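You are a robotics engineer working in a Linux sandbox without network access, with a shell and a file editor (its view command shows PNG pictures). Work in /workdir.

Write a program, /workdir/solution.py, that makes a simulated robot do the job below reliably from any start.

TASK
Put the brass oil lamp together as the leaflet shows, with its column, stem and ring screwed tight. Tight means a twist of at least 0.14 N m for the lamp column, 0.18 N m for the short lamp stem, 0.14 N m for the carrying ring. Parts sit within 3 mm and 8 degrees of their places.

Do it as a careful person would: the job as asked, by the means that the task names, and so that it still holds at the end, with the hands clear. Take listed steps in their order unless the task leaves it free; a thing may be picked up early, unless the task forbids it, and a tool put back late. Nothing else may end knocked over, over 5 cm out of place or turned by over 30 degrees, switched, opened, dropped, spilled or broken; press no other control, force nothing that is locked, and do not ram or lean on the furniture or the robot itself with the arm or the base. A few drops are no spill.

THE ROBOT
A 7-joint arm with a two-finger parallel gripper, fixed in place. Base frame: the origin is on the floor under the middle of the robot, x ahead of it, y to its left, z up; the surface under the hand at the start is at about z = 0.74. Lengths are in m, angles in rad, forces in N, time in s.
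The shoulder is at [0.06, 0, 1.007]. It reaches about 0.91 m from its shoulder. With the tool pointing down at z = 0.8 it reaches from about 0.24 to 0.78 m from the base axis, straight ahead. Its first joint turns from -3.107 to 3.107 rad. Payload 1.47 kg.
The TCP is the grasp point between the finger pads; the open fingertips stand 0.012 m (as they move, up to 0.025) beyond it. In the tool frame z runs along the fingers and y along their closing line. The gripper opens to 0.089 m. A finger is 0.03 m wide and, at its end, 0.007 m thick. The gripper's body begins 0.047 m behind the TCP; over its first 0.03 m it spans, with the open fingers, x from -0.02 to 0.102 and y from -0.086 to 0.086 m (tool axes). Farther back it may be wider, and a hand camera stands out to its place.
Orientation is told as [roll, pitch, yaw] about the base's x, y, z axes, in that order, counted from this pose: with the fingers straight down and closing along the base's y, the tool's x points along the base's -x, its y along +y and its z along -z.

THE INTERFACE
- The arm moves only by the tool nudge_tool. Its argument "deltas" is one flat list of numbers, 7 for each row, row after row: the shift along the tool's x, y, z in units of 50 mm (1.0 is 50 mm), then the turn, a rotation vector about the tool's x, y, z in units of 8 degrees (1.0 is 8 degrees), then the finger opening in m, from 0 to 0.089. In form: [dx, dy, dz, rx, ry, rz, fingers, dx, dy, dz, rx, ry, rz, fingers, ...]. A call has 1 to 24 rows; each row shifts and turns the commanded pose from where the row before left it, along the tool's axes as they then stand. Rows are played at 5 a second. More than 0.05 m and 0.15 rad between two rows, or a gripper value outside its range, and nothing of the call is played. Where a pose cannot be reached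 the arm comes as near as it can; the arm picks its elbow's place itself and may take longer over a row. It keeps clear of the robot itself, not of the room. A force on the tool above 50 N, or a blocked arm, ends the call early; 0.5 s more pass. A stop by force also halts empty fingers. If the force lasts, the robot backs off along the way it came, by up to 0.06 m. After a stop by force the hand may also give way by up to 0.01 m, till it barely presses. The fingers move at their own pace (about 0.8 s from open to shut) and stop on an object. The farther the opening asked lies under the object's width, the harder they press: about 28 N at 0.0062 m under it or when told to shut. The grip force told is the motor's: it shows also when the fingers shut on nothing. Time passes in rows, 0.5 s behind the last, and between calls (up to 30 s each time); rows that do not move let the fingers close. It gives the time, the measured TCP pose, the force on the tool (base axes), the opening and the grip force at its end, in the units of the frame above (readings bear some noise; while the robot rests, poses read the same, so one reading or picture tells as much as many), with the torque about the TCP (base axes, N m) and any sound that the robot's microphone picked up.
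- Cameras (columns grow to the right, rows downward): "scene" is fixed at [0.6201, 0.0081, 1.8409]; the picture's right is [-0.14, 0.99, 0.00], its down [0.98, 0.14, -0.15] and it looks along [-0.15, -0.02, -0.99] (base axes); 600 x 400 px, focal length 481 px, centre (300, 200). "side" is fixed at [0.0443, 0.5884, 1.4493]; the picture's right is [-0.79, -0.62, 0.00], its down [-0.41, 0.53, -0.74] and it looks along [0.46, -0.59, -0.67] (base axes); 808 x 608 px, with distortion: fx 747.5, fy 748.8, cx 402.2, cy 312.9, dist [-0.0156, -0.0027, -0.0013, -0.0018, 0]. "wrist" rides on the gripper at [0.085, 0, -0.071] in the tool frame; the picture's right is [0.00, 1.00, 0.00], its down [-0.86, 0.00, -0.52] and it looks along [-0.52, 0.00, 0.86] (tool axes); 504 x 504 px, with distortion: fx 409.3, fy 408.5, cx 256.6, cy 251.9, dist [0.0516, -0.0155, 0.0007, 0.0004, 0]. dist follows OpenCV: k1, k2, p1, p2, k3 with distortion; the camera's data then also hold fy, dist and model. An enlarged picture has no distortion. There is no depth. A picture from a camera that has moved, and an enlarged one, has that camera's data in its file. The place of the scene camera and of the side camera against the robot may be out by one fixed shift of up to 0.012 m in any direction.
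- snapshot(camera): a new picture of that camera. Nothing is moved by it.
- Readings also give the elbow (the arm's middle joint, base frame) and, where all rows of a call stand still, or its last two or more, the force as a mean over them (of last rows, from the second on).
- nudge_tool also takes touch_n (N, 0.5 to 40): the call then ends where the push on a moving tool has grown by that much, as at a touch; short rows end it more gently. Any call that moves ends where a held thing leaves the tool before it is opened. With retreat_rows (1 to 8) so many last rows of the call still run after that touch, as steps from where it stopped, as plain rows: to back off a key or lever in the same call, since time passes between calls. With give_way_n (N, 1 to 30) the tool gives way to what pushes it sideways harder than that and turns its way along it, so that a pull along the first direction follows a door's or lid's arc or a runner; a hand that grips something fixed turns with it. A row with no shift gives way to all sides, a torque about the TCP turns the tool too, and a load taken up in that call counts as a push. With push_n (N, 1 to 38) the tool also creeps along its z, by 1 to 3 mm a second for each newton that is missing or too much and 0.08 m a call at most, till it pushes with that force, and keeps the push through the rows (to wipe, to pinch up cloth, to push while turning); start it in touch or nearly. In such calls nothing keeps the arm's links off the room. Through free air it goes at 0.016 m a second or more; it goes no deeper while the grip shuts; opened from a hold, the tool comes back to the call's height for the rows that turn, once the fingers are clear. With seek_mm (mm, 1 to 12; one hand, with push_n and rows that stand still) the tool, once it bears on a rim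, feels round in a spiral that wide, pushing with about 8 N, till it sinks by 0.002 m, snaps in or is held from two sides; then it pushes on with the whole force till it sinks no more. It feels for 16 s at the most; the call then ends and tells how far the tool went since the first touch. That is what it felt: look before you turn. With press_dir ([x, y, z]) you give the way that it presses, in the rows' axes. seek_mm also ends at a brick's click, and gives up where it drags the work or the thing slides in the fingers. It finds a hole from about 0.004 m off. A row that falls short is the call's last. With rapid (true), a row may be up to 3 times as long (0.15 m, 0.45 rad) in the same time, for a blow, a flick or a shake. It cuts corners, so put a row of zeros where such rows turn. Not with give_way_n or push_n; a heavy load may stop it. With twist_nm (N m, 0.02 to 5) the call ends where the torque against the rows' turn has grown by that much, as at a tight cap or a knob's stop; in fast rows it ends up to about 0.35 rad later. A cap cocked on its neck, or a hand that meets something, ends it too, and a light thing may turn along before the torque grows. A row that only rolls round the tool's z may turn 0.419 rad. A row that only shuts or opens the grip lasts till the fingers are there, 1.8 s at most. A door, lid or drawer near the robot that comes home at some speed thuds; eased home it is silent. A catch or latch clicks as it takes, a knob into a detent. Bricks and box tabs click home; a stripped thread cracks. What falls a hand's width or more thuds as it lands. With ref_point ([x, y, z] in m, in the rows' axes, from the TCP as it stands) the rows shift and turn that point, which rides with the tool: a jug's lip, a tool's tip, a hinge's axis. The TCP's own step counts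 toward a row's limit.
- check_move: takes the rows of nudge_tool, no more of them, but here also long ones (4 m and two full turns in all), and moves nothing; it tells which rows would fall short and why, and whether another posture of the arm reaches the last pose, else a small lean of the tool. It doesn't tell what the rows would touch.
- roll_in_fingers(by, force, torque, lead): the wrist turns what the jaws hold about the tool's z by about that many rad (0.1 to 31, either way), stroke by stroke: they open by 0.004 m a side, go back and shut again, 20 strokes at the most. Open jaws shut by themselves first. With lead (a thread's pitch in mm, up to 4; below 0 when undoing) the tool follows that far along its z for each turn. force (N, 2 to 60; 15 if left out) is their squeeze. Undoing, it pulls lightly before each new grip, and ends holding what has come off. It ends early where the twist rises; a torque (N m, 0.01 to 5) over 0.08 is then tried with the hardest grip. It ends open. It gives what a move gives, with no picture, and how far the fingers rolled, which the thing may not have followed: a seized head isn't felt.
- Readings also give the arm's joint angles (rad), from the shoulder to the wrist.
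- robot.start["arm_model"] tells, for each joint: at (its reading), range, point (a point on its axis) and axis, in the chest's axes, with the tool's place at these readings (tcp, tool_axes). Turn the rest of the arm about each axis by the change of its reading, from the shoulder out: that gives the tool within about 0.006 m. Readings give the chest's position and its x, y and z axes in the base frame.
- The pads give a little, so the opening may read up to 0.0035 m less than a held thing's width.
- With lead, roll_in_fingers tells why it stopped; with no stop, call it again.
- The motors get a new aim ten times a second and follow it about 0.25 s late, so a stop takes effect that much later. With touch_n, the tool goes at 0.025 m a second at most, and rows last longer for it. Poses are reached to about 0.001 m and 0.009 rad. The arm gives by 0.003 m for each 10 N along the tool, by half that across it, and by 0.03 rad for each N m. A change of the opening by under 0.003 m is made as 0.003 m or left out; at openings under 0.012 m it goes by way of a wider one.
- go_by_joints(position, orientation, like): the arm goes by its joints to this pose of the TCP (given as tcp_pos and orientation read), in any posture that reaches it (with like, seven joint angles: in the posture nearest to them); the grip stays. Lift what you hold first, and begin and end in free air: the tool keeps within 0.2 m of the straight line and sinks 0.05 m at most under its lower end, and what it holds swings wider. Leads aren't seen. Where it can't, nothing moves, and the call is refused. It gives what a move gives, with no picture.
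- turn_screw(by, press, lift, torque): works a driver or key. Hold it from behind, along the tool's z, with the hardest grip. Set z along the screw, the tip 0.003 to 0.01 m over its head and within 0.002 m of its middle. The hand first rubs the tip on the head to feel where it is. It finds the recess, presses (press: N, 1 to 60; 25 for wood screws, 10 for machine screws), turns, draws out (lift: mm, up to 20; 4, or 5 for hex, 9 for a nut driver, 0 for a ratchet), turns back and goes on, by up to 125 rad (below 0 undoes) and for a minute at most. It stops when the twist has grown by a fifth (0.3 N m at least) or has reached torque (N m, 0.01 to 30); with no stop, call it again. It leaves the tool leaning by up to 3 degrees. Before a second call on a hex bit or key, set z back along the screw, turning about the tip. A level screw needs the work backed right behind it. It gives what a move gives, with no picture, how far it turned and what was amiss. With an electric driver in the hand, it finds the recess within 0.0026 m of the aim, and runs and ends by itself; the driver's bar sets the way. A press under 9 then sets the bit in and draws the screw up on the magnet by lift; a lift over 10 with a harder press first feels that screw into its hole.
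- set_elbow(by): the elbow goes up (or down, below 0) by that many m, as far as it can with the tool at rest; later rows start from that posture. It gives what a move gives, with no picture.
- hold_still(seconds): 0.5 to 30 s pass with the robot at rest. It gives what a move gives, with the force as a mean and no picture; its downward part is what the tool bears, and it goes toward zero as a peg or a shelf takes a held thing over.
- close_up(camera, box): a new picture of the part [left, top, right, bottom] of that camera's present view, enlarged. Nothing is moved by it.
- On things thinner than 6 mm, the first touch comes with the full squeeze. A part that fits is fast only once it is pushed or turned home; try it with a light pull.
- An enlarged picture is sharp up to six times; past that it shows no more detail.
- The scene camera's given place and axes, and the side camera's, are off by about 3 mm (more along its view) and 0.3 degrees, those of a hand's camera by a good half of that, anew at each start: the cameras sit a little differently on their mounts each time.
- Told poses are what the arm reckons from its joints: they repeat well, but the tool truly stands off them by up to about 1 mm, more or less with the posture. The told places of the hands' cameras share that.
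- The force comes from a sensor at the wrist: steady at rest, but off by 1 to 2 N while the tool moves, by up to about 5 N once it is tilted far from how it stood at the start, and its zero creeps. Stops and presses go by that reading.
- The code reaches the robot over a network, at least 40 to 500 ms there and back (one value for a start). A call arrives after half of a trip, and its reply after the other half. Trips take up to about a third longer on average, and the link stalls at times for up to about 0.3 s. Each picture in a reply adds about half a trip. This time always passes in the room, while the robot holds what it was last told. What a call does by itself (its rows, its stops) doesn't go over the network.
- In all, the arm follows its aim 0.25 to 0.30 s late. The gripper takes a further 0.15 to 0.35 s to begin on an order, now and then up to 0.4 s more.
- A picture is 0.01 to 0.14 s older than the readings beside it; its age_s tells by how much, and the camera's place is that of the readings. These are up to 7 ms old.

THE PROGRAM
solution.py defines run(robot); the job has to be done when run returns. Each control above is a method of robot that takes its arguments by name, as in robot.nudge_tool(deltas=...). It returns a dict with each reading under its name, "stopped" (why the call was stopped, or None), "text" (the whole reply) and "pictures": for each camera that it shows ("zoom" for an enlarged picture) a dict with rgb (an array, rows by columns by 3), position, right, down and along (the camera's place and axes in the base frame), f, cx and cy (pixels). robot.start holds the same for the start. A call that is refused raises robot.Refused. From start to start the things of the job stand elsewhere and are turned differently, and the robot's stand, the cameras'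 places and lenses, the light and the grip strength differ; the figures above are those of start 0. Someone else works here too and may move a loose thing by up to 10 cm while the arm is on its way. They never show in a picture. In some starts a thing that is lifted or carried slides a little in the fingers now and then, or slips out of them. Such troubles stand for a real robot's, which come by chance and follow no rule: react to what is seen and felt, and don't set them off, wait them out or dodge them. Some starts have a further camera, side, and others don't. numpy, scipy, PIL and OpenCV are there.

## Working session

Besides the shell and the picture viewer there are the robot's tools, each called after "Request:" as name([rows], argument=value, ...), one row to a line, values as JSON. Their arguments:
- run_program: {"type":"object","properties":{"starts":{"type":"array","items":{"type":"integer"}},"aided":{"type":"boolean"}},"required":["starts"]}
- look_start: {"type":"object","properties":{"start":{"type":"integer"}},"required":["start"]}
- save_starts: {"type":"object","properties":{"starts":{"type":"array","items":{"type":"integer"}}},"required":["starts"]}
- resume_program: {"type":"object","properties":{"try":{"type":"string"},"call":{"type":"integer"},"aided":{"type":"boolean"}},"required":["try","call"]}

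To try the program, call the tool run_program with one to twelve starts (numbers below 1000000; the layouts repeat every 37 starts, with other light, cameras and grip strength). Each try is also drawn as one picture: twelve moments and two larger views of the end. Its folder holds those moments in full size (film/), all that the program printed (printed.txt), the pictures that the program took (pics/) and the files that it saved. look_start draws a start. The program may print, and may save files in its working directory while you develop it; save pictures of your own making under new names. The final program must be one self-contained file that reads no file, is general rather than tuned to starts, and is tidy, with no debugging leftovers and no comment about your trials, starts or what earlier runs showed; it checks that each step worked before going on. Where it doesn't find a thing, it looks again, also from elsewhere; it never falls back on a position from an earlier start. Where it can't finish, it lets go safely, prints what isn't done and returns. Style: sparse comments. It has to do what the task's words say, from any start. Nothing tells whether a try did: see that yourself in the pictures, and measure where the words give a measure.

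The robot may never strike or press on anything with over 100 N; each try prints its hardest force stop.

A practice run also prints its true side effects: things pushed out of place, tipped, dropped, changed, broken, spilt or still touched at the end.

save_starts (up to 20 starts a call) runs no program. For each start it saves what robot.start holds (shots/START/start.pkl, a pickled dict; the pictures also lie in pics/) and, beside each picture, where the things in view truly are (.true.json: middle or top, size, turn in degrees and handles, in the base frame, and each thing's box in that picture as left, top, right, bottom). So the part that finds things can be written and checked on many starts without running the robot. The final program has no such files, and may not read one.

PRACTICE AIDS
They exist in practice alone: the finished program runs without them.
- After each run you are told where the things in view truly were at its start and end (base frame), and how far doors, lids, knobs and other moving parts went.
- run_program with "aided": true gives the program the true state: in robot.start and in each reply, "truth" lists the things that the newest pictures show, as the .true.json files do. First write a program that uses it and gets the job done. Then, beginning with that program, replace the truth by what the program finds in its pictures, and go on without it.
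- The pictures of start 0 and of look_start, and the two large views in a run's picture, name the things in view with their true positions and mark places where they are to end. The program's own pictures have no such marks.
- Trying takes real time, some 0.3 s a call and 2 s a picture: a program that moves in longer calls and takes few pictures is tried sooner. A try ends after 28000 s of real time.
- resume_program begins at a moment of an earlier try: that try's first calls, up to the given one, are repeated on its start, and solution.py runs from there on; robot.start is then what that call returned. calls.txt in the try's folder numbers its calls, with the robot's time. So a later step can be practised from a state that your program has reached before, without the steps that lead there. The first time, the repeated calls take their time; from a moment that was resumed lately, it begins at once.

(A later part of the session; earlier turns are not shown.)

```bash
cd /workdir && cat src/a_geom.py src/b_vision.py
```

```text
"""Assembles the brass oil lamp: finds the parts, fits them in the leaflet's order and screws them tight."""
import contextlib
import itertools

import cv2
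import numpy as np
from scipy.spatial import ConvexHull, cKDTree
from scipy.spatial.transform import Rotation

MM = 0.001
DEG = np.pi / 180
TABLE = 0.74
X, Y, Z = np.eye(3)
DOWN = np.diag([-1.0, 1.0, -1.0, 1.0])


class Setback(Exception):
    """A step did not work."""


# ---------------------------------------------------------------- poses

def unit(v):
    v = np.asarray(v, float)
    return v / (np.linalg.norm(v, axis=-1, keepdims=True) + 1e-12)


def pose(R=np.eye(3), p=(0, 0, 0)):
    T = np.eye(4)
    T[:3, :3], T[:3, 3] = R, p
    return T


def shift(p):
    return pose(p=p)


def turn(v):
    return pose(cv2.Rodrigues(np.asarray(v, float))[0])


def rotvec(T):
    return Rotation.from_matrix(T[..., :3, :3]).as_rotvec()


def inverse(T):
    return pose(T[:3, :3].T, -T[:3, :3].T @ T[:3, 3])


def apply(T, points):
    return np.asarray(points) @ T[:3, :3].T + T[:3, 3]


def frame(z, x_hint, p):
    z = unit(z)
    x = unit(x_hint - np.dot(x_hint, z) * z)
    return pose(np.c_[x, np.cross(z, x), z], p)


def about(point, motion):
    return shift(point) @ motion @ shift(-np.asarray(point))


def heading(v):
    return np.arctan2(v[1], v[0])


def level(angle):
    return np.array([np.cos(angle), np.sin(angle), 0.0])


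def slanted(lean, angle):
    """The direction that leans so far from straight down, toward this heading."""
    return np.sin(lean) * level(angle) - np.cos(lean) * Z


def swung(a, b):
    """The least turn that takes direction a to b."""
    axis = np.cross(a, b)
    return turn(unit(axis) * np.arctan2(np.linalg.norm(axis), a @ b))


def wrap(angle, period=2 * np.pi):
    return (angle + period / 2) % period - period / 2


def circle(n):
    return np.arange(n) * 2 * np.pi / n


# ---------------------------------------------------------------- shapes

class Shape:
    """Convex pieces for masks, rays and clearance, and edge samples for fitting. Built in mm."""

    def __init__(self, colour='brass', step=1.0, grain=3.0):
        self.colour, self.step, self.grain = colour, step, grain
        self.pieces, self.samples = [], []

    def edge(self, at, points, tangent, face_a, face_b, sharp):
        R = at[:3, :3].T
        vectors = [np.broadcast_to(v, points.shape) @ R for v in (tangent, face_a, face_b)]
        self.samples.append(np.c_[apply(at, points) * MM, np.hstack(vectors), np.full(len(points), sharp)])

    def stations(self, a, b):
        n = max(1, int(np.linalg.norm(b - a) / self.step))
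        return a + (np.arange(n)[:, None] + 0.5) / n * (b - a)

    def lathe(self, profile, at=np.eye(4), creases=True, solid=True):
        """A body of revolution; the profile (r, z) runs with the solid on its left."""
        def swept(v, angles):
            return np.c_[v[0] * np.cos(angles), v[0] * np.sin(angles), np.full(len(angles), v[1])]

        profile = np.array(profile, float)
        runs = unit(np.diff(profile, axis=0))
        faces = runs[:, ::-1] * [1, -1]
        for i, (a, b) in enumerate(zip(profile, profile[1:])):
            if i:
                angles = circle(int(2 * np.pi * a[0] / self.step) + 4)
                bend = np.arcsin(np.clip(runs[i] @ -faces[i - 1], -1, 1))
                sharp = np.sign(bend) * (1 + (creases and abs(bend) > 0.6))
                self.edge(at, swept(a, angles), swept((1, 0), angles + np.pi / 2),
                          swept(faces[i - 1], angles), swept(faces[i], angles), sharp)
            if b[1] != a[1]:
                angles, half = circle(48), np.pi / 48
                for p in self.stations(a, b):
                    self.edge(at, swept(p, angles), swept(runs[i], angles),
                              swept(faces[i], angles - half), swept(faces[i], angles + half), 1)
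            if solid and b[1] > a[1]:
                angles = circle(12 if max(a[0], b[0]) < 10 else 24)
                self.pieces.append(apply(at, np.r_[swept(a, angles), swept(b, angles)]) * MM)
        return self

    def rod(self, a, b, radius):
        a, b = np.array(a, float), np.array(b, float)
        at = frame(b - a, unit([1, 2, 3]), a)
        return self.lathe([(radius, 0), (radius, np.linalg.norm(b - a))], at)

    def prism(self, outline, low, high, at=np.eye(4), hole=False):
        """An outline (x, y), counter-clockwise, drawn out along z; a hole only has its top rim."""
        corners = np.c_[outline, np.zeros(len(outline))]
        runs = unit(np.roll(corners, -1, 0) - corners)
        faces = np.cross(runs, Z) * (-1 if hole else 1)
        for i, a in enumerate(corners):
            along = self.stations(a, corners[(i + 1) % len(corners)])
            self.edge(at, along + high * Z, runs[i], faces[i], Z, 2)
            if not hole:
                self.edge(at, along + low * Z, runs[i], faces[i], -Z, 2)
                self.edge(at, self.stations(a + low * Z, a + high * Z), Z, faces[i - 1], faces[i], 2)
        if not hole:
            self.pieces.append(apply(at, np.r_[corners + low * Z, corners + high * Z]) * MM)
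        return self

    def box(self, xs, ys, zs, at=np.eye(4), hole=False):
        return self.prism([(xs[0], ys[0]), (xs[1], ys[0]), (xs[1], ys[1]), (xs[0], ys[1])], *zs, at, hole)

    def done(self):
        hulls = [ConvexHull(piece) for piece in self.pieces]
        planes = [np.unique(hull.equations.round(6), axis=0) for hull in hulls]
        self.planes = np.vstack(planes)
        self.firsts = np.cumsum([0] + [len(p) for p in planes[:-1]])
        self.corners = np.vstack(self.pieces)
        self.centre = (self.corners.min(0) + self.corners.max(0)) / 2
        self.radius = np.linalg.norm(self.corners - self.centre, axis=1).max()
        self.samples = np.vstack(self.samples)
        self.samples = np.random.default_rng(0).permutation(self.samples[self.depth(self.samples[:, :3]) < 0.2 * MM])
        points = [self.corners]
        for a, b, c in np.vstack([hull.points[hull.simplices] for hull in hulls]):
            n = int(max(map(np.linalg.norm, (b - a, c - a, c - b))) / (self.grain * MM)) + 1
            i, j = np.tril_indices(n + 1)
            points.append(a + np.outer(i - j, b - a) / n + np.outer(j, c - a) / n)
        points = np.vstack(points)
        points = points[np.unique(np.round(points / (self.grain * MM)), axis=0, return_index=True)[1]]
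        self.points = points[self.depth(points) < 1.0 * MM]
        return self

    def depth(self, points):
        """How deep points lie inside the shape."""
        gaps = points @ self.planes[:, :3].T + self.planes[:, 3]
        return -np.maximum.reduceat(gaps, self.firsts, axis=1).min(1)

    def hides(self, points, eye):
        gaps = points @ self.planes[:, :3].T + self.planes[:, 3] + 0.15 * MM
        slopes = (eye - points) @ self.planes[:, :3].T + 1e-12
        crossings = -gaps / slopes
        enter = np.maximum.reduceat(np.where(slopes < 0, crossings, 0), self.firsts, axis=1)
        leave = np.minimum.reduceat(np.where(slopes > 0, crossings, 1), self.firsts, axis=1)
        return (np.maximum(enter, 0) < np.minimum(leave, 1)).any(1)

    def outline(self, eye):
        """Edge samples facing the eye: points, normals across the line of sight, and which are silhouette."""
        s = self.samples
        sight = eye - s[:, :3]
        a, b = (sight * s[:, 6:9]).sum(1) > 0, (sight * s[:, 9:12]).sum(1) > 0
        rim = (a != b) & (s[:, 12] > 0)
        keep = rim | (a & b & (abs(s[:, 12]) == 2))
        s, sight, rim = s[keep], unit(sight[keep]), rim[keep]
        across = np.cross(s[:, 3:6], sight)
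        keep = np.linalg.norm(across, axis=1) > 0.35
        across = unit(across) * np.sign((across * (s[:, 6:9] + s[:, 9:12])).sum(1))[:, None]
        return s[keep, :3], across[keep], rim[keep]


UPRIGHT = turn(90 * DEG * X)
CUPS = [shift(78 * MM * level(angle)) for angle in circle(4) + 45 * DEG]
SLOTS = [turn(angle * Z) @ shift(66 * MM * X) @ turn(90 * DEG * Z) for angle in circle(2)]


def font_shape():
    s = Shape().lathe([(0, 0), (14, 0), (27, 5), (37, 14.5), (40, 21), (40, 34.3), (36.9, 34.3), (36.9, 30)])
    s.lathe([(8, 12), (8, 34.3), (4.4, 34.3), (4.4, 30)])
    for cup in CUPS:
        u = unit(cup[:3, 3])
        s.rod(34 * u + 12.5 * Z, 58 * u + 9.5 * Z, 6).rod(58 * u + 9.5 * Z, 78 * u + 14 * Z, 6)
        s.lathe([(5.8, 15.3), (8.5, 21.5), (8.5, 36.3), (5.4, 36.3), (5.4, 30)], shift(78 * u))
    for at in (np.eye(4), turn(np.pi * Z)):
        s.box((38, 60), (-4, 4), (19, 22), at).box((60.1, 71.9), (-9.4, 9.4), (15, 36.2), at)
        s.box((63, 69), (-6.5, 6.5), (15, 36.2), at, hole=True)
    s.done()
    reach = np.linalg.norm(s.points[:, :2], axis=1)
    s.points = s.points[(reach < 8.1 * MM) | (reach > 36 * MM) | (s.points[:, 2] < 15 * MM)]
    return s


def ring_shape():
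    s = Shape().lathe([(4.3, 3), (4.3, 0), (10.9, 0), (10.9, 15), (6.8, 20), (0, 20)])
    at = shift(42 * Z) @ UPRIGHT
    section = [(19.8 + 3.8 * np.cos(a), 3.8 * np.sin(a)) for a in np.arange(18) * np.pi / 8]
    s.lathe(section, at, creases=False, solid=False)
    for angle in circle(24):
        ends = [r * level(angle + side) + z * Z for side in (0, np.pi / 12) for r, z in section[:16:2]]
        s.pieces.append(apply(at, ends) * MM)
    return s.done()


def shade_shape():
    half = [(6.4, 30.5), (19, 39), (27, 54), (28, 86), (14, 87)]
    s = Shape(grain=2.0).box((-5.6, 5.6), (-2.7, 2.7), (0, 36))
    s.prism(half + [(0, 95)] + [(-x, z) for x, z in half[::-1]], -0.9, 0.9, UPRIGHT)
    boss = [r * level(a) + z * Z for a in circle(12) for r, z in ((12, 0.9), (12, -0.9), (4, 2.5), (4, -2.5))]
    s.pieces.append(apply(shift(63 * Z) @ UPRIGHT, boss) * MM)
    return s.done()


def block_shape(length, width, height, pegs=()):
    s = Shape('wood', 4.0, 5.0).box((-length / 2, length / 2), (-width / 2, width / 2), (0, height))
    for x in pegs:
        s.rod((x, 0, height), (x, 0, 23), 3.5)
    return s.done()


def leaflet_shape():
    """Its origin is the middle of its front edge, and x points behind it."""
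    s = Shape('paper', 10.0, 10.0).box((0, 3), (-210, 210), (0, 297), turn(27 * DEG * Y) @ shift(1.5 * Z))
    return s.box((10, 193), (-210, 210), (0, 3)).done()


SHAPES = {
    'foot': Shape(step=2.0, grain=5.0).lathe(
        [(0, 0), (74, 0), (74, 5.1), (50, 14), (26, 22), (18, 25.4), (18, 32.1), (3.9, 32.1), (3.9, 43), (2.9, 44),
         (0, 44)]).done(),
    'column': Shape().lathe(
        [(4.3, 3), (4.3, 0), (14.8, 0), (14.8, 15), (10.6, 18), (16.3, 26), (17.3, 32), (13.8, 42), (9.8, 50),
         (15.9, 55), (15.9, 60), (3.8, 60), (3.8, 124.6), (2.8, 125.6), (0, 125.6)]).done(),
    'font': font_shape(),
    'lid': Shape().lathe(
        [(0, 0), (36, 0), (41, 1.5), (41, 2.4), (12, 8.3), (12, 19.3), (11, 20.3), (4.4, 20.3), (4.4, 17)]).done(),
    'stem': Shape().lathe(
        [(4.3, 3), (4.3, 0), (12.35, 0), (12.35, 15), (8.8, 18), (13.35, 26), (11.8, 33), (7.8, 42), (10.9, 46),
         (10.9, 50.1), (3.7, 50.1), (3.7, 61), (2.7, 62), (0, 62)]).done(),
    'ring': ring_shape(),
    'wick holder': Shape('small brass', 0.6, 2.0).lathe(
        [(0, 0), (2.9, 0), (3.9, 1), (3.9, 12), (7.5, 12), (7.5, 24), (3.2, 26.3), (3.2, 35), (2.3, 37), (0, 37)]).done(),
    'shade': shade_shape(),
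    'shade block': block_shape(140, 50, 22),
    'peg board': block_shape(220, 60, 12, (-75, 0, 75)),
    'wick block': block_shape(170, 44, 19),
    'leaflet': leaflet_shape(),
}
ROUND = ('foot', 'column', 'lid', 'stem', 'wick holder')


class Thing:
    def __init__(self, kind, T):
        self.kind, self.shape, self.T = kind, SHAPES[kind], T
        self.fitted = self.tight = self.checked = False

    @property
    def centre(self):
        return apply(self.T, self.shape.centre)

    @property
    def points(self):
        return apply(self.T, self.shape.points)

    @property
    def upright(self):
        return self.T[2, 2] > 0.95

    @property
    def aloft(self):
        return self.centre[2] > TABLE + 0.08


# ---------------------------------------------------------------- the hand's shape

def fingertip(width):
    """How far the fingertips stand beyond the TCP at this opening."""
    return np.interp(width / MM, [0, 15, 30, 50, 70, 89], [24, 25, 24.5, 22.5, 18.5, 12]) * MM


def hand_boxes(width):
    """The hand as boxes (x, y and z limits) in the tool frame; the first four are the fingers."""
    h, t = width / MM / 2, fingertip(width) / MM
    finger = [(-15, 15, h, h + 7, t - 40, t), (-9, 9, h, h + 13, t - 45, t - 9), (-14, 14, h + 2, h + 18, t - 60, t - 40),
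              (-8, 8, h, h + 32, t - 75, t - 55), (-8, 8, h, h + 52, t - 100, t - 64)]
    boxes = [box for a, b, c, d, e, f in finger for box in ((a, b, c, d, e, f), (a, b, -d, -c, e, f))]
    boxes += [(-27, 27, -52, 52, -90, -46), (-40, 40, -53, 53, -180, -80), (-59, -30, -20, 20, -121, -78),
              (71, 111, -16, 16, -102, -61), (30, 82, -12, 12, -132, -83), (-44, 44, -56, 44, -290, -180)]
    return np.array(boxes, float).reshape(-1, 3, 2) * MM


BOX_CORNERS = np.array(list(itertools.product((0, 1), repeat=3)))


def box_corners(boxes):
    return boxes[:, np.arange(3), BOX_CORNERS]


def box_distance(boxes, points, limit=0.03):
    """The least distance of any point from any box, up to a limit; below zero inside one."""
    points = np.ascontiguousarray(points.T)
    for group in (boxes[:10], boxes[10:]):
        if len(group):
            inside = (points > group[..., 0].min(0)[:, None] - limit) & (points < group[..., 1].max(0)[:, None] + limit)
            near = points[:, inside[0] & inside[1] & inside[2]]
            out = np.array([np.maximum(group[:, k, :1] - near[k], near[k] - group[:, k, 1:]) for k in range(3)])
            most = out.max(0)
            close = most < limit
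            limit = (np.linalg.norm(np.maximum(out[:, close], 0), axis=0) + np.minimum(most[close], 0)).min(initial=limit)
    return limit


# ---------------------------------------------------------------- pictures

class Picture:
    def __init__(self, rgb, C, f, cx, cy, seen=None):
        self.rgb, self.C, self.f, self.middle = rgb, C, f, np.array([cx, cy]) - 0.5
        self.seen = np.ones(rgb.shape[:2], np.uint8) if seen is None else seen
        self.tool = None  #DBG
        self.blurred, self.cluttered = {}, False

    @property
    def eye(self):
        return self.C[:3, 3]

    def project(self, points):
        v = (np.asarray(points) - self.eye) @ self.C[:3, :3]
        return np.clip(self.middle + self.f * v[..., :2] / np.maximum(v[..., 2:], 0.01), -2e4, 2e4)

    def on_plane(self, pixels, height):
        v = (np.asarray(pixels, float) - self.middle) / self.f
        ray = v @ self.C[:3, :2].T + self.C[:3, 2]
        return self.eye + ray * (height - self.eye[2]) / np.minimum(ray[..., 2:], -0.2)

    def shows(self, points):
        u, v = np.round(self.project(points)).astype(int).T
        h, w = self.seen.shape
        return (u > 1) & (u < w - 2) & (v > 1) & (v < h - 2) & (self.seen[v.clip(0, h - 1), u.clip(0, w - 1)] > 0)

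    def mask(self, pieces, T=np.eye(4)):
        mask = np.zeros(self.seen.shape, np.uint8)
        for piece in pieces:
            fill(mask, self.project(apply(T, piece)))
        return mask

    def blank(self, pieces, T=np.eye(4), border=2):
        self.seen[grow(self.mask(pieces, T), border) > 0] = 0

    def smooth(self, sigma):
        sigma = round(2 * sigma) / 2
        if sigma not in self.blurred:
            self.blurred[sigma] = cv2.GaussianBlur(self.rgb.astype(np.float32), (0, 0), max(sigma, 0.7))
        return self.blurred[sigma]


def fill(mask, pixels):
    cv2.fillConvexPoly(mask, cv2.convexHull(np.round(pixels * 8).astype(np.int32)), 1, shift=3)


def disc(radius):
    return cv2.getStructuringElement(cv2.MORPH_ELLIPSE, (2 * radius + 1, 2 * radius + 1))


def grow(mask, radius):
    return cv2.dilate(mask, disc(radius))


def ramp(value, low, high):
    return np.clip((value - low) / (high - low), 0, 1)


def yellowness(rgb):
    r, g, b = np.moveaxis(np.asarray(rgb, np.float32), -1, 0)
    return (r + g - 2 * b) / (r + g + 2 * b + 12)


def likeness(rgb, colour):
    """From 0 to 1: how much each pixel looks like this material."""
    r, g, b = np.moveaxis(np.asarray(rgb, np.float32), -1, 0)
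    yellow, red = yellowness(rgb), (r - g) / (r + g + 12)
    if colour == 'brass':
        return ramp(yellow + 0.3 * np.maximum(0.17 - red, 0) * (yellow > 0.2), 0.38, 0.54)
    if colour == 'small brass':
        return np.maximum(ramp(yellow, 0.2, 0.36), likeness(rgb, 'paper') * ramp(b, 110, 150))
    if colour == 'wood':
        return ramp(yellow, 0.08, 0.18) * ramp(-yellow, -0.54, -0.42) * ramp(red, 0.0, 0.06)
    if colour == 'table':
        return ramp(-red, 0.03, 0.09) * ramp(-yellow, -0.3, -0.2)
    return ramp(np.minimum(r, b), 70, 105) * ramp(-abs(yellow), -0.2, -0.12) * ramp(red, -0.09, -0.05)


# ---------------------------------------------------------------- fitting edges

def edge_clues(pic, thing, others, reach):
    """Sample points of a thing's edges, their normals, and the picture's steps across them within reach."""
    points, across, rim = thing.shape.outline(apply(inverse(thing.T), pic.eye))
    points, across = apply(thing.T, points), across @ thing.T[:3, :3].T
    keep = np.flatnonzero(pic.shows(points))[:600]
    sight = unit(thing.centre - pic.eye)
    for other in dict.fromkeys([thing, *others]):
        aside = np.linalg.norm(np.cross(other.centre - pic.eye, sight))
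        if len(keep) and aside < thing.shape.radius + other.shape.radius:
            back = inverse(other.T)
            probe = points[keep] + 0.2 * MM * across[keep] * rim[keep, None]
            keep = keep[~other.shape.hides(apply(back, probe), apply(back, pic.eye))]
    if len(keep) < 8:
        return None
    points, across, rim = points[keep], across[keep], rim[keep]
    pixel = np.median((points - pic.eye) @ pic.C[:3, 2]) / pic.f
    step = max(reach / 16, 0.6 * pixel)
    n = int(reach / step) + 6
    offsets = np.arange(-n, n + 1) * step
    uv = pic.project(points[:, None] + offsets[:, None] * across[:, None]).astype(np.float32)
    strip = cv2.remap(pic.smooth(0.7 * step / pixel), uv, None, cv2.INTER_LINEAR, borderMode=cv2.BORDER_REPLICATE)
    seen = cv2.remap(pic.seen, uv, None, cv2.INTER_NEAREST)
    slope = np.linalg.norm(strip[:, 2:] - strip[:, :-2], axis=2)
    before, slope, after = slope[:, 2:-4], slope[:, 3:-3], slope[:, 4:-2]
    peak = (slope > before) & (slope >= after) & (seen[:, 4:-4] > 0)
    places = offsets[4:-4] + step * 0.5 * (after - before) / np.maximum(2 * slope - before - after, 1e-3) * peak
    like = likeness(strip, thing.shape.colour)
    drop = like[:, :-8] - like[:, 8:]
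    contrast = slope / (np.linalg.norm(strip[:, 4:-4], axis=2) + 40)
    strength = contrast ** 2 / (contrast ** 2 + 0.07 ** 2)
    strength *= peak * np.where(rim[:, None], np.clip(0.3 + 0.7 * drop, 0.3 if pic.cluttered else 0.03, 1), 0.3)
    return points, across, rim, places, strength, pixel


def twist_rows(points, across, centre, axes):
    return np.c_[across @ axes, np.cross(points - centre, across) @ axes]


def moved(T, twist, centre, axes):
    return shift(axes @ twist[:3]) @ about(centre, turn(axes @ twist[3:6])) @ T


def fit(pics, things, slack, others=(), reach=5 * MM, axes=np.eye(3), lens=None):
    """Moves things, as one body, onto their edges in the pictures; gives how well these bear them out.

    slack is how far they may be off along and about the axes. With lens, the same for the hand camera's
    mount, the pictures' cameras are corrected too.
    """
    prior = 1 / np.square(np.r_[slack, [] if lens is None else lens])
    total = np.zeros(len(prior))
    for span in [max(reach / 1.7 ** i, 0.9 * MM) for i in range(int(np.log(reach / MM) / np.log(1.7)) + 3)]:
        centre, views = things[0].centre, []
        for pic, thing in itertools.product(pics, things):
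            clues = edge_clues(pic, thing, [*things, *others], span)
            if clues:
                rows = twist_rows(*clues[:2], centre, axes)
                if lens is not None:
                    rows = np.c_[rows, -twist_rows(*clues[:2], pic.eye, pic.C[:3, :3])]
                views.append((rows, *clues[3:]))
        change = np.zeros(len(prior))
        for narrow in (0.5, 0.5, 0.4, 0.4, 0.3, 0.3, 0.25, 0.25):
            H, g = np.diag(prior), -prior * total
            for rows, places, strength, pixel in views:
                sigma = max(narrow * span, 0.8 * pixel)
                pull = strength * np.exp(-0.5 * ((places - (rows @ change)[:, None]) / sigma) ** 2)
                mass = pull.sum(1) + 1e-9
                weight = mass / (mass + 0.15) * min(0.3, 60 / len(rows)) / sigma ** 2
                H = H + (rows.T * weight) @ rows
                g = g + rows.T @ (weight * (pull * places).sum(1) / mass)
            change = np.linalg.solve(H, g)
        total += change
        for thing in things:
            thing.T = moved(thing.T, change, centre, axes)
        if lens is not None:
            for pic in pics:
                pic.C = pic.C @ shift(change[6:9]) @ turn(change[9:])
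    return support(pics, things, others)


def support(pics, things, others=()):
    """The share of the things' silhouette that lies on a step in the pictures; nan if too little is in view."""
    hits = []
    for pic, thing in itertools.product(pics, things):
        clues = edge_clues(pic, thing, [*things, *others], 1.5 * MM)
        if clues:
            _, _, rim, places, strength, pixel = clues
            near = abs(places) < max(0.5 * MM * thing.shape.step ** 0.7, 1.2 * pixel)
            hits.extend(ramp((strength * near).max(1), 0.03, 0.2)[rim | pic.cluttered])
    return np.mean(hits) if len(hits) > 20 else np.nan
```

```bash
cd /workdir && cat src/c_find.py src/d_arm.py
```

```text
# ---------------------------------------------------------------- finding things

CELL = 1.25 * MM
PLANE = TABLE + 0.012
INVENTORY = {'leaflet': 1, 'shade block': 1, 'peg board': 1, 'wick block': 1, 'foot': 1, 'font': 1, 'lid': 1,
             'column': 1, 'stem': 1, 'ring': 1, 'shade': 2, 'wick holder': 4}
LYING = {'column': 93, 'stem': 88, 'ring': 99, 'wick holder': 90, 'shade': 90}
PERIOD = {'font': np.pi, 'shade block': np.pi, 'peg board': np.pi, 'wick block': np.pi, 'leaflet': 2 * np.pi}


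def on_table(kind, T):
    """The pose T, raised or lowered till the thing rests on the table."""
    return shift((TABLE - apply(T, SHAPES[kind].corners)[:, 2].min()) * Z) @ T


def rest_poses(kind):
    """The ways a thing can rest, round the origin, each with the angle after which it looks the same."""
    poses = [] if kind in ('ring', 'shade') else [(np.eye(4), PERIOD.get(kind, 0))]
    if kind in LYING:
        poses.append((turn(LYING[kind] * DEG * X) @ shift(-SHAPES[kind].centre), 2 * np.pi))
    return [(on_table(kind, T), period) for T, period in poses]


def shades_in(block):
    return [block.T @ shift((x * MM, 0, 6 * MM)) for x in (-45, 45)]


def plan_view(pics):
    """Pictures taken from one place, redrawn as one that looks straight down on the table."""
    eye = pics[0].eye
    rims = np.vstack([pic.on_plane(BOX_CORNERS[:4, 1:] * pic.seen.shape[::-1], PLANE) for pic in pics])[:, :2]
    low, high = np.maximum(rims.min(0), (-0.1, -0.95)), np.minimum(rims.max(0), (1.15, 0.95))
    rows, columns = np.maximum((high - low) / CELL, 8).astype(int)
    view = Picture(np.zeros((rows, columns, 3), np.uint8), pose(np.c_[Y, X, -Z], eye), (eye[2] - PLANE) / CELL,
                   *((eye[:2] - low) / CELL)[::-1], seen=np.zeros((rows, columns), np.uint8))
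    grid = view.on_plane(np.dstack(np.meshgrid(np.arange(columns), np.arange(rows))), PLANE).astype(np.float32)
    for pic in pics:
        uv = pic.project(grid).astype(np.float32)
        seen = cv2.remap(pic.seen, uv, None, cv2.INTER_NEAREST) > 0
        rgb = cv2.remap(pic.smooth(0.4 * pic.f / view.f), uv, None, cv2.INTER_LINEAR, borderMode=cv2.BORDER_REPLICATE)
        view.rgb[seen], view.seen[seen] = rgb[seen], 1
    return view


def table_mask(view):
    green = ((likeness(view.rgb, 'table') > 0.5) & (view.seen > 0)).astype(np.uint8)
    n, labels, stats, _ = cv2.connectedComponentsWithStats(cv2.morphologyEx(green, cv2.MORPH_OPEN, disc(6)))
    mask = np.zeros_like(green)
    if n > 1:
        large = np.flatnonzero(stats[1:, 4] > 0.05 * stats[1:, 4].max()) + 1
        fill(mask, np.argwhere(np.isin(labels, large)[::3, ::3])[:, ::-1] * 3.0)
    return mask


def table_margins(view, things, places):
    """How far these places lie inside the part of the table that is seen to be bare, or to bear these things."""
    top = (likeness(view.rgb, 'table') > 0.5) & (view.seen > 0)
    for thing in things:
        top |= (grow(view.mask(thing.shape.pieces, thing.T), 8) > 0) & (thing.kind != 'leaflet')
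    top = cv2.morphologyEx(np.pad(top, 12).astype(np.uint8), cv2.MORPH_CLOSE, disc(5))
    inside = cv2.distanceTransform(top, cv2.DIST_L2, 3) * CELL
    return cv2.remap(inside, (view.project(places[None]) + 12).astype(np.float32), None, cv2.INTER_NEAREST)[0]


def match(view, evidence, kind, T, reach):
    """Slides a thing's silhouette over the evidence by up to reach (cells); gives gain, quality and pose."""
    shape = SHAPES[kind]
    outlines = [view.project(apply(T, piece)) for piece in shape.pieces]
    corner = np.floor(np.vstack(outlines).min(0)).astype(int) - 5
    body = np.zeros((np.vstack(outlines).max(0).astype(int) + 7 - corner)[::-1], np.uint8)
    for outline in outlines:
        fill(body, outline - corner)
    kernel = (body - 0.4 * (grow(body, 4) - grow(body, 1))).astype(np.float32)
    offset = np.float32([[1, 0, reach[0] - corner[0]], [0, 1, reach[1] - corner[1]]])
    window = cv2.warpAffine(evidence, offset, (body.shape[1] + 2 * int(reach[0]), body.shape[0] + 2 * int(reach[1])))
    _, gain, _, at = cv2.minMaxLoc(cv2.matchTemplate(window, kernel, cv2.TM_CCORR))
    du, dv = (np.array(at) - reach) * CELL
    T = shift((dv, du, 0)) @ T
    if kind == 'wick holder':
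        wick, brass = (cv2.getRectSubPix(view.rgb, (n, n), view.project(apply(T, z * MM * Z)).tolist())
                       for n, z in ((4, 33), (10, 19)))
        white, yellow = likeness(wick, 'paper').mean(), ramp(yellowness(brass), 0.2, 0.36).mean()
        gain *= (0.3 + 0.7 * ramp(white, 0, 0.5)) * ramp(yellow, 0.1, 0.4)
    return gain, gain / abs(kernel).sum(), T


def best_match(view, evidence, kind, box):
    left, top, width, height = box
    middle = view.on_plane((left + width / 2, top + height / 2), PLANE) * [1, 1, 0]
    reach = np.array([width, height]) // 2 + 2
    results = []
    for rest, period in rest_poses(kind):
        angles = np.arange(0, period, 10 * DEG) if period else [0]
        if kind == 'leaflet':
            angles = heading(middle) + np.arange(-70, 71, 7) * DEG
        gain, quality, T = max((match(view, evidence, kind, shift(middle) @ turn(a * Z) @ rest, reach) for a in angles),
                               key=lambda result: result[0])
        for step in (4, 2, 1):
            centre = apply(T, SHAPES[kind].centre)
            turns = [about(centre, turn(a * DEG * Z)) @ T for a in ((-step, 0, step) if period else (0,))]
            gain, quality, T = max((match(view, evidence, kind, T, np.array([12, 12])) for T in turns),
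                                   key=lambda result: result[0])
        results.append((quality if kind == 'wick holder' else gain * quality * (gain > 0), quality, T))
    return max(results, key=lambda result: result[0])


def find(view, wanted, known):
    """Finds the wanted kinds of things in a plan view, leaving out what the known things account for."""
    found, table = [], grow(table_mask(view), 8)
    for colour in ('paper', 'wood', 'brass', 'small brass'):
        kinds = [kind for kind in wanted if SHAPES[kind].colour == colour]
        if not kinds:
            continue
        like = likeness(view.rgb, colour)
        neutral = likeness(view.rgb, 'paper' if 'brass' in colour else 'brass')
        evidence = (like - (1 - like) * (1 - neutral)) * view.seen * table
        for thing in known + found:
            covered = grow(view.mask(thing.shape.pieces, thing.T), 3) > 0
            if thing.shape.colour != 'wood' or colour == 'wood':
                evidence[covered] = 0
            elif colour == 'small brass':
                evidence[covered] = likeness(view.rgb[covered], 'brass') * 2 - 1
        solid = cv2.morphologyEx((evidence > 0.3).astype(np.uint8), cv2.MORPH_OPEN, disc(1))
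        n, labels, stats, _ = cv2.connectedComponentsWithStats(grow(solid, 4))
        areas = np.bincount(labels[solid > 0], minlength=n) * CELL ** 2
        options = {}
        while kinds:
            for blob, kind in itertools.product(range(1, n), set(kinds)):
                if (blob, kind) not in options and areas[blob] > 0.2 * SHAPES[kind].radius ** 2:
                    options[blob, kind] = best_match(view, evidence, kind, stats[blob, :4])
            good = [key for key, result in options.items()
                    if key[1] in kinds and result[1] > (0.1 if colour == 'paper' else 0.42)]
            if not good:
                break
            blob, kind = max(good, key=lambda key: options[key][0])
            found.append(Thing(kind, options[blob, kind][2]))
            kinds.remove(kind)
            taken = grow(view.mask(found[-1].shape.pieces, found[-1].T), 2) > 0
            evidence[taken] = np.minimum(evidence[taken], 0)
            areas -= np.bincount(labels[taken & (solid > 0)], minlength=n) * CELL ** 2
            options = {key: result for key, result in options.items() if key[0] not in set(labels[taken]) | {blob}}
    return found


# ---------------------------------------------------------------- kinematics and clearance

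class Chain:
    """The arm's kinematics, for many postures at once."""

    def __init__(self, start):
        model, chest = start['arm_model'], np.array(start['chest position'])
        self.rest, self.pivots, self.axes = np.array(model['at']), chest + model['point'], unit(model['axis'])
        self.low, self.high = (np.array(model['range']) + [0.12, -0.12]).T
        self.tool = pose(Rotation.from_matrix(np.transpose(model['tool_axes'])).as_matrix(), chest + model['tcp'])
        self.cross = np.array([np.cross(np.eye(3), axis) for axis in self.axes])
        self.shoulder = self.pivots[0]

    def forward(self, Q):
        Q = np.atleast_2d(Q) - self.rest
        R, t = np.eye(3), np.zeros((len(Q), 3))
        axes, pivots = np.empty((2, len(Q), 7, 3))
        for i, K in enumerate(self.cross):
            axes[:, i], pivots[:, i] = R @ self.axes[i], R @ self.pivots[i] + t
            R = R @ (np.eye(3) + np.sin(Q[:, i, None, None]) * K + (1 - np.cos(Q[:, i, None, None])) * (K @ K))
            t = pivots[:, i] - R @ self.pivots[i]
        T = np.tile(np.eye(4), (len(Q), 1, 1))
        T[:, :3, :3], T[:, :3, 3] = R @ self.tool[:3, :3], R @ self.tool[:3, 3] + t
        return T, axes, pivots

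    def solve(self, goals, Q, steps=30):
        """Postures near Q for these poses, and which of them get there."""
        goals, Q = np.asarray(goals), np.array(Q, float)
        error, live = np.ones(len(Q)), np.arange(len(Q))
        for _ in range(steps):
            T, axes, pivots = self.forward(Q[live])
            miss = np.c_[goals[live, :3, 3] - T[:, :3, 3],
                         0.3 * rotvec(goals[live, :3, :3] @ T[:, :3, :3].transpose(0, 2, 1))]
            error[live] = np.linalg.norm(miss, axis=1)
            free = np.where((Q[live] <= self.low) | (Q[live] >= self.high), 0.2, 1.0)
            J = np.concatenate([np.cross(axes, T[:, None, :3, 3] - pivots), 0.3 * axes], 2) * free[..., None]
            d = (J @ np.linalg.solve(J.transpose(0, 2, 1) @ J + 4e-4 * np.eye(6), miss[..., None]))[..., 0] * free
            Q[live] = np.clip(Q[live] + d / np.maximum(1, abs(d).max(1, keepdims=True) / 0.45), self.low, self.high)
            live = live[error[live] > 0.3 * MM]
            if not len(live):
                break
        return Q, error < 1.0 * MM

    def strain(self, Q):
        stretched, folded = np.maximum(1.0 - Q[:, 3], 0), np.maximum(Q[:, 3] - 2.55, 0)
        limits = np.maximum(0.3 - np.minimum(Q - self.low, self.high - Q), 0).sum(1)
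        bent_back = 1 - ramp(Q[:, 5], 0, 0.45)
        return 0.7 * abs(Q[:, 2]) + 0.25 * abs(Q[:, 4]) + 4 * stretched + 3 * folded + 4 * limits + bent_back

    def near_enough(self, goals):
        out = goals[:, :3, 3] - 0.247 * goals[:, :3, 2] - self.shoulder
        along = (out * goals[:, :3, 2]).sum(1)
        return np.hypot(along, np.sqrt(np.maximum((out * out).sum(1) - along ** 2, 0)) - 0.076) < 0.645

    def postures(self, goals):
        """The easiest posture for each pose and its cost, which is infinite out of reach."""
        goals = np.asarray(goals)
        best, cost = np.zeros((len(goals), 7)), np.full(len(goals), np.inf)
        near = np.flatnonzero(self.near_enough(goals))
        if len(near):
            seeds = np.array([(0, 0.3, 0, 1.8, q5, q6, 0) for q5, q6 in ((0, 1.2), (1.3, 1.2), (-1.3, 1.2), (0, -0.6))])
            wanted, Q = np.repeat(goals[near], len(seeds), 0), np.tile(seeds, (len(near), 1))
            Q[:, 0] = heading((wanted[:, :3, 3] - 0.2 * wanted[:, :3, 2] - self.shoulder).T)
            gap = self.forward(Q)[0][:, :3, :3].transpose(0, 2, 1) @ wanted[:, :3, :3]
            Q[:, 6] = np.arctan2(gap[:, 1, 0] - gap[:, 0, 1], gap[:, 0, 0] + gap[:, 1, 1])
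            Q, reached = self.solve(wanted, Q)
            costs = np.where(reached & (Q[:, 3] > 0.55), self.strain(Q), np.inf).reshape(len(near), -1)
            best[near] = Q.reshape(len(near), -1, 7)[np.arange(len(near)), costs.argmin(1)]
            cost[near] = costs.min(1)
        return best, cost

    def links(self, Q):
        """Centres of balls, 0.06 m in radius, that cover the arm from the elbow to the wrist."""
        pivots = self.forward(Q)[2]
        share = np.linspace(0, 1, 7)[:, None]
        return np.concatenate([pivots[:, 2:3], pivots[:, 3:4] * (1 - share) + pivots[:, 4:5] * share], 1)


def post(x, y, radius, top):
    return np.array([(x + radius * np.cos(a), y + radius * np.sin(a), z)
                     for a in circle(16) for z in np.arange(TABLE, top, 0.025)])


STAND = np.r_[post(0.06, 0, 0.08, 1.09), post(-0.10, 0.17, 0.028, 1.5)]


class Obstacles:
    """The table, the robot's own stand, these things, and the wall behind the leaflet."""

    def __init__(self, things):
        self.points = np.vstack([STAND] + [thing.points for thing in things])
        self.columns, self.tree = self.points.T.copy(), cKDTree(self.points)
        self.walls = [(t.T[:3, 0], max(0.88, t.T[:3, 0] @ t.T[:3, 3] + 0.17)) for t in things if t.kind == 'leaflet']

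    def room_gap(self, points):
        return min([points[:, 2].min() - TABLE] + [far - (points @ back).max() for back, far in self.walls])

    def hand_gap(self, T, boxes, limit=0.01):
        corners = apply(T, box_corners(boxes).reshape(-1, 3))
        inside = (self.columns > corners.min(0)[:, None] - limit) & (self.columns < corners.max(0)[:, None] + limit)
        near = apply(inverse(T), self.points[inside[0] & inside[1] & inside[2]])
        corners[:32, 2] += 1.5 * MM  # the fingers may come that much nearer to the table
        return min(self.room_gap(corners), box_distance(boxes, near, limit))

    def gap(self, points, limit=0.02):
        return min(limit, self.room_gap(points), self.tree.query(points, distance_upper_bound=limit)[0].min())

    def arm_gap(self, links):
        return self.gap(links.reshape(-1, 3), 0.15) - 0.06


# ---------------------------------------------------------------- moving

OPEN = 0.089
ROOMY = 0.03
HAND_CAMERA = np.array([0.085, 0, -0.071])


def tool_pose(reply):
    return pose(Rotation.from_euler('xyz', reply['orientation']).as_matrix(), reply['tcp_pos']) @ DOWN


def camera_pose(shot):
    return frame(shot['along'], np.asarray(shot['right']), shot['position'])


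class Arm:
    def __init__(self, robot, things):
        self.robot, self.things, self.cameras = robot, things, robot.start['pictures']
        self.reply, self.T = robot.start, tool_pose(robot.start)
        self.chain = Chain(robot.start)
        self.opening = min(self.width, OPEN)
        self.held, self.hold, self.held_width = None, None, 0.0
        told = camera_pose(self.cameras['wrist'])
        self.mount = pose((inverse(self.T) @ told)[:3, :3], HAND_CAMERA)
        self.offsets = [told[:3, 3] - apply(self.T, HAND_CAMERA)]
        self.lens = np.eye(4)
        self.shunned = []

    @property
    def q(self):
        return np.array(self.reply['joint angles'])

    @property
    def width(self):
        return self.reply['grip_width']

    def note(self, reply):
        self.reply, self.T = reply, tool_pose(reply)
        if reply['stopped']: trace('stopped:', reply['stopped'][:90], reply['ft_force'], reply['wrist_torque'])  #DBG
        if 'sound' in reply['text'] or 'heard' in reply['text']: trace('SOUND', reply['text'][-400:])  #DBG
        if self.held:
            self.held.T = self.T @ self.hold
            if self.width < self.held_width - 6 * MM or 'left the' in (reply['stopped'] or ''):
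                trace('DROP', reply['text'])  #DBG
                kind = self.held.kind
                self.things.remove(self.held)
                self.held = None
                raise Setback(f'the {kind} slipped out of the fingers')
        return reply['stopped']

    def obstacles(self, *left_out):
        return Obstacles([t for t in self.things if t is not self.held and t not in left_out])

    def play(self, rows, **options):
        """Plays rows (shift in m, turn in rad); gives why they were stopped, if they were."""
        rows = [[*np.divide(row[:3], 0.05), *np.divide(row[3:], 8 * DEG), self.opening] for row in rows]
        for part in np.array_split(np.array(rows), (len(rows) + 23) // 24):
            stopped = self.note(self.robot.nudge_tool(deltas=part.ravel().tolist(), **options))
            if stopped:
                return stopped
        return None

    def move(self, goal, step=0.02, rest=1, **options):
        start = self.T
        way, spin = goal[:3, 3] - start[:3, 3], rotvec(inverse(start) @ goal)
        n = int(max(np.linalg.norm(way) / step, np.linalg.norm(spin) / 0.1)) + 1
        rows = [np.r_[way @ (start @ turn(spin * i / n))[:3, :3], spin] / n for i in range(n)]
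        return self.play(rows + [np.zeros(6)] * rest, **options)

    def slide(self, way, **options):
        return self.move(shift(way) @ self.T, **options)

    def fingers(self, opening):
        self.opening = float(np.clip(opening, 0, OPEN))
        self.play([np.zeros(6)] * 2)

    def gaps(self, Q, obstacles):
        """Yields the tool's place and the least clearance in each posture."""
        boxes = hand_boxes(self.width)
        load = apply(self.hold, self.held.shape.points[::3]) if self.held else None
        for T, links in zip(self.chain.forward(Q)[0], self.chain.links(Q)):
            gap = min(obstacles.hand_gap(T, boxes, ROOMY), obstacles.arm_gap(links))
            yield T[:3, 3], gap if load is None else min(gap, obstacles.gap(apply(T, load), ROOMY))

    def stages(self, a, b):
        coarse = self.chain.forward(np.linspace(a, b, 12))[0] @ np.array([[0, 0, 0.06, 1], [0.11, 0, -0.08, 1]]).T
        return np.linspace(a, b, int(np.linalg.norm(np.diff(coarse, axis=0), axis=1).sum(0).max() / 0.015) + 2)

    def route(self, goal):
        """Postures that lead to the goal: straight, over the top, or by a random search from both ends."""
        obstacles, start, lift = self.obstacles(), self.q, -np.eye(7)[1]
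        ends = list(self.gaps([start, goal], obstacles))

        def free(*stops, room=ROOMY):
            return all(gap >= min(room, *(least - 2 * MM + 5 * room * np.linalg.norm(place - end) for end, least in ends))
                       for a, b in zip(stops, stops[1:]) for place, gap in self.gaps(self.stages(a, b), obstacles))

        routes = [[]]
        for height in (0.12, 0.25, 0.45, 0.7):
            routes += [[(start + goal) / 2 + height * lift], [start + height * lift, goal + height * lift]]
        for vias in routes:
            if free(start, *vias, goal):
                return [*vias, goal]
        trees, rng = ([[start]], [[goal]]), np.random.default_rng(len(self.shunned))
        for i in range(1500):
            grown, other, room = trees[i % 2], trees[1 - i % 2], ROOMY * (1 - i / 2500)
            path = grown[int(len(grown) * rng.random() ** 2)]
            step = rng.normal(0, 1, 7) * [1, 1, 0.3, 1.5, 1, 1.5, 1.5] + lift
            q = np.clip(path[-1] + step * rng.choice([0.07, 0.15, 0.3]), self.chain.low, self.chain.high)
            if len(path) < 4 and q[3] > 0.6 and free(path[-1], q, room=room):
                grown.append(path + [q])
                for branch in sorted(other, key=lambda branch: abs(branch[-1] - q).sum() + 0.5 * len(branch))[:2]:
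                    if free(q, branch[-1], room=room):
                        stops = grown[-1] + branch[::-1]
                        return stops[::-1 if i % 2 else 1][1:]
        raise Setback('there is no free way for the arm')

    def swing(self, q, T=None, splits=2):
        """Goes by the joints, in stretches so short that the tool keeps near a straight line."""
        path = self.chain.forward(np.linspace(self.q, q, 15))[0][:, :3, 3]
        bow = np.linalg.norm(path - np.linspace(path[0], path[-1], 15), axis=1).max()
        if bow < 0.15 and path[:, 2].min() > min(path[0, 2], path[-1, 2]) - 0.035:
            goal = self.chain.forward(q)[0][0] if T is None else T
            angles = Rotation.from_matrix((goal @ DOWN)[:3, :3]).as_euler('xyz')
            try:
                reply = self.robot.go_by_joints(position=goal[:3, 3].tolist(), orientation=angles.tolist(),
                                                like=q.tolist())
                if self.note(reply):
                    raise Setback(f'the arm was stopped on its way: {reply["stopped"]}')
                if abs(self.q - q).max() > 0.3: trace('NOTE posture', self.q, q)  #DBG
                return
            except self.robot.Refused as refusal:
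                trace('NOTE refused', self.q, q, splits)  #DBG
                if not splits:
                    raise Setback(f'the arm refused a move: {refusal}')
                splits -= 1
        self.swing((self.q + q) / 2, None, splits)
        self.swing(q, T, splits)

    def travel(self, q, T=None):
        self.shunned.append(q)
        for via in self.route(q)[:-1]:
            self.swing(via)
        self.swing(q, T)
        self.shunned.pop()

    def reachable(self, goals, costs, batch=120):
        """Yields cost, index and posture of the poses that the arm reaches, the cheapest first."""
        goals, costs = np.asarray(goals), np.asarray(costs, float)
        order = [i for i in np.argsort(costs, kind='stable') if np.isfinite(costs[i])]
        order = np.array(order, int)[self.chain.near_enough(goals[order])]
        waiting = []
        for first in range(0, len(order), batch):
            chosen = order[first:first + batch]
            Q, strain = self.chain.postures(goals[chosen])
            total = costs[chosen] + strain + 0.08 * abs(Q - self.q).sum(1)
            total += sum(1.5 * (abs(Q - q)[:, :6].max(1) < 0.4) for q in self.shunned)
            waiting = sorted(waiting + [w for w in zip(total, chosen, Q) if np.isfinite(w[0])], key=lambda w: w[0])
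            bound = costs[order[first + batch]] + 0.6 if first + batch < len(order) else np.inf
            while waiting and waiting[0][0] <= bound:
                yield waiting.pop(0)

    def follows(self, q, goals):
        """Whether the arm gets to all these poses from about this posture."""
        Q, reached = self.chain.solve(goals, [q] * len(goals), 15)
        return reached.all() and Q[:, 3].min() > 0.5 and abs(Q - q).max() < 0.9

    def go_near(self, q, T):
        """Travels to a pose, in a posture like this one."""
        Q, reached = self.chain.solve([T], [q])
        if not reached[0]:
            raise Setback('a pose is out of reach')
        self.travel(Q[0], T)

    def go_to_one(self, goals, costs, margin=0.025, test=None):
        """Travels to the best of these poses that is free."""
        obstacles, tries = self.obstacles(), 0
        for _, i, q in self.reachable(goals, costs):
            if next(self.gaps([q], obstacles))[1] >= margin and (test is None or test(goals[i])):
                try:
                    self.travel(q, goals[i])
                    return i
                except Setback:
                    tries += 1
                    if tries > 4:
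                        raise
        raise Setback('no free pose in reach')

    def shoot(self, camera, box):
        shot = self.robot.close_up(camera=camera, box=[int(v) for v in box])['pictures']['zoom']
        return Picture(shot['rgb'], camera_pose(shot), shot['f'], shot['cx'], shot['cy'])

    def picture(self, point=None, radius=None):
        """A picture from the hand, enlarged to this radius round the point."""
        camera = self.cameras['wrist']
        size = min(camera['rgb'].shape[:2])
        corner, side = np.zeros(2), size
        if point is not None:
            v = apply(inverse(self.T @ self.mount), point)
            side = int(np.clip(2 * camera['f'] * radius / max(v[2], 0.05), size / 5, size))
            middle = [camera['cx'], camera['cy']] + camera['f'] * v[:2] / max(v[2], 0.05)
            corner = np.clip(middle - side / 2, 0, size - side).astype(int)
        pic = self.shoot('wrist', [*corner, *(corner + side)])
        self.offsets.append(pic.eye - apply(self.T, HAND_CAMERA))
        told = shift(-np.median(self.offsets, axis=0)) @ pic.C
        pic.C, self.T = told @ self.lens, told @ inverse(self.mount)
        pic.tool = self.T  #DBG
        if self.held:
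            self.held.T, pic.cluttered = self.T @ self.hold, True
        boxes = hand_boxes(self.width + 1.5 * MM * bool(self.held))
        pic.blank(box_corners(boxes[:8]), self.T, int(0.008 * pic.f) + 1)
        return pic

    def scene_pictures(self):
        """The scene camera's view in four enlarged parts, with the arm left blank."""
        h, w = self.cameras['scene']['rgb'].shape[:2]
        pics = [self.shoot('scene', np.r_[corner, corner + 1] * [w, h, w, h] / 2) for corner in BOX_CORNERS[:4, 1:]]
        for pic in pics:
            blank_arm(pic, self.chain, self.q, self.T)
        return pics

    def look(self, point, distance, sights=(-Z,), test=None):
        """Brings the hand's camera to look at a point, as nearly along one of these directions as it can."""
        goals, costs = [], []
        directions = [-Z] + [slanted(a, b) for a in np.array([15, 30, 45, 60]) * DEG for b in circle(12)]
        for direction, roll, nearer in itertools.product(directions, circle(12), (1.0, 0.8)):
            eye = frame(direction, level(roll), point - direction * distance * nearer)
            goals.append(eye @ inverse(self.mount))
            costs.append(2.5 * np.arccos(np.clip(np.max(sights @ direction), -1, 1)) + 3 * (1 - nearer))
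        try:
            self.go_to_one(goals, costs, test=test)
        except Setback:
            self.go_to_one(goals, costs, margin=0.015)


def blank_arm(pic, chain, q, T):
    pivots = chain.forward(q)[2][0]
    joints = [pivots[0] - 0.27 * Z, pivots[0], pivots[2], pivots[3], pivots[4], apply(T, -0.25 * Z)]
    ball = unit([v for v in itertools.product((-1, 0, 1), repeat=3) if any(v)])
    pic.blank([np.r_[a + r * ball, b + r * ball] for a, b, r in zip(joints, joints[1:], (0.08, 0.1, 0.1, 0.11, 0.08))])
    pic.blank(box_corners(hand_boxes(OPEN) + [-0.012, 0.012]), T)
```

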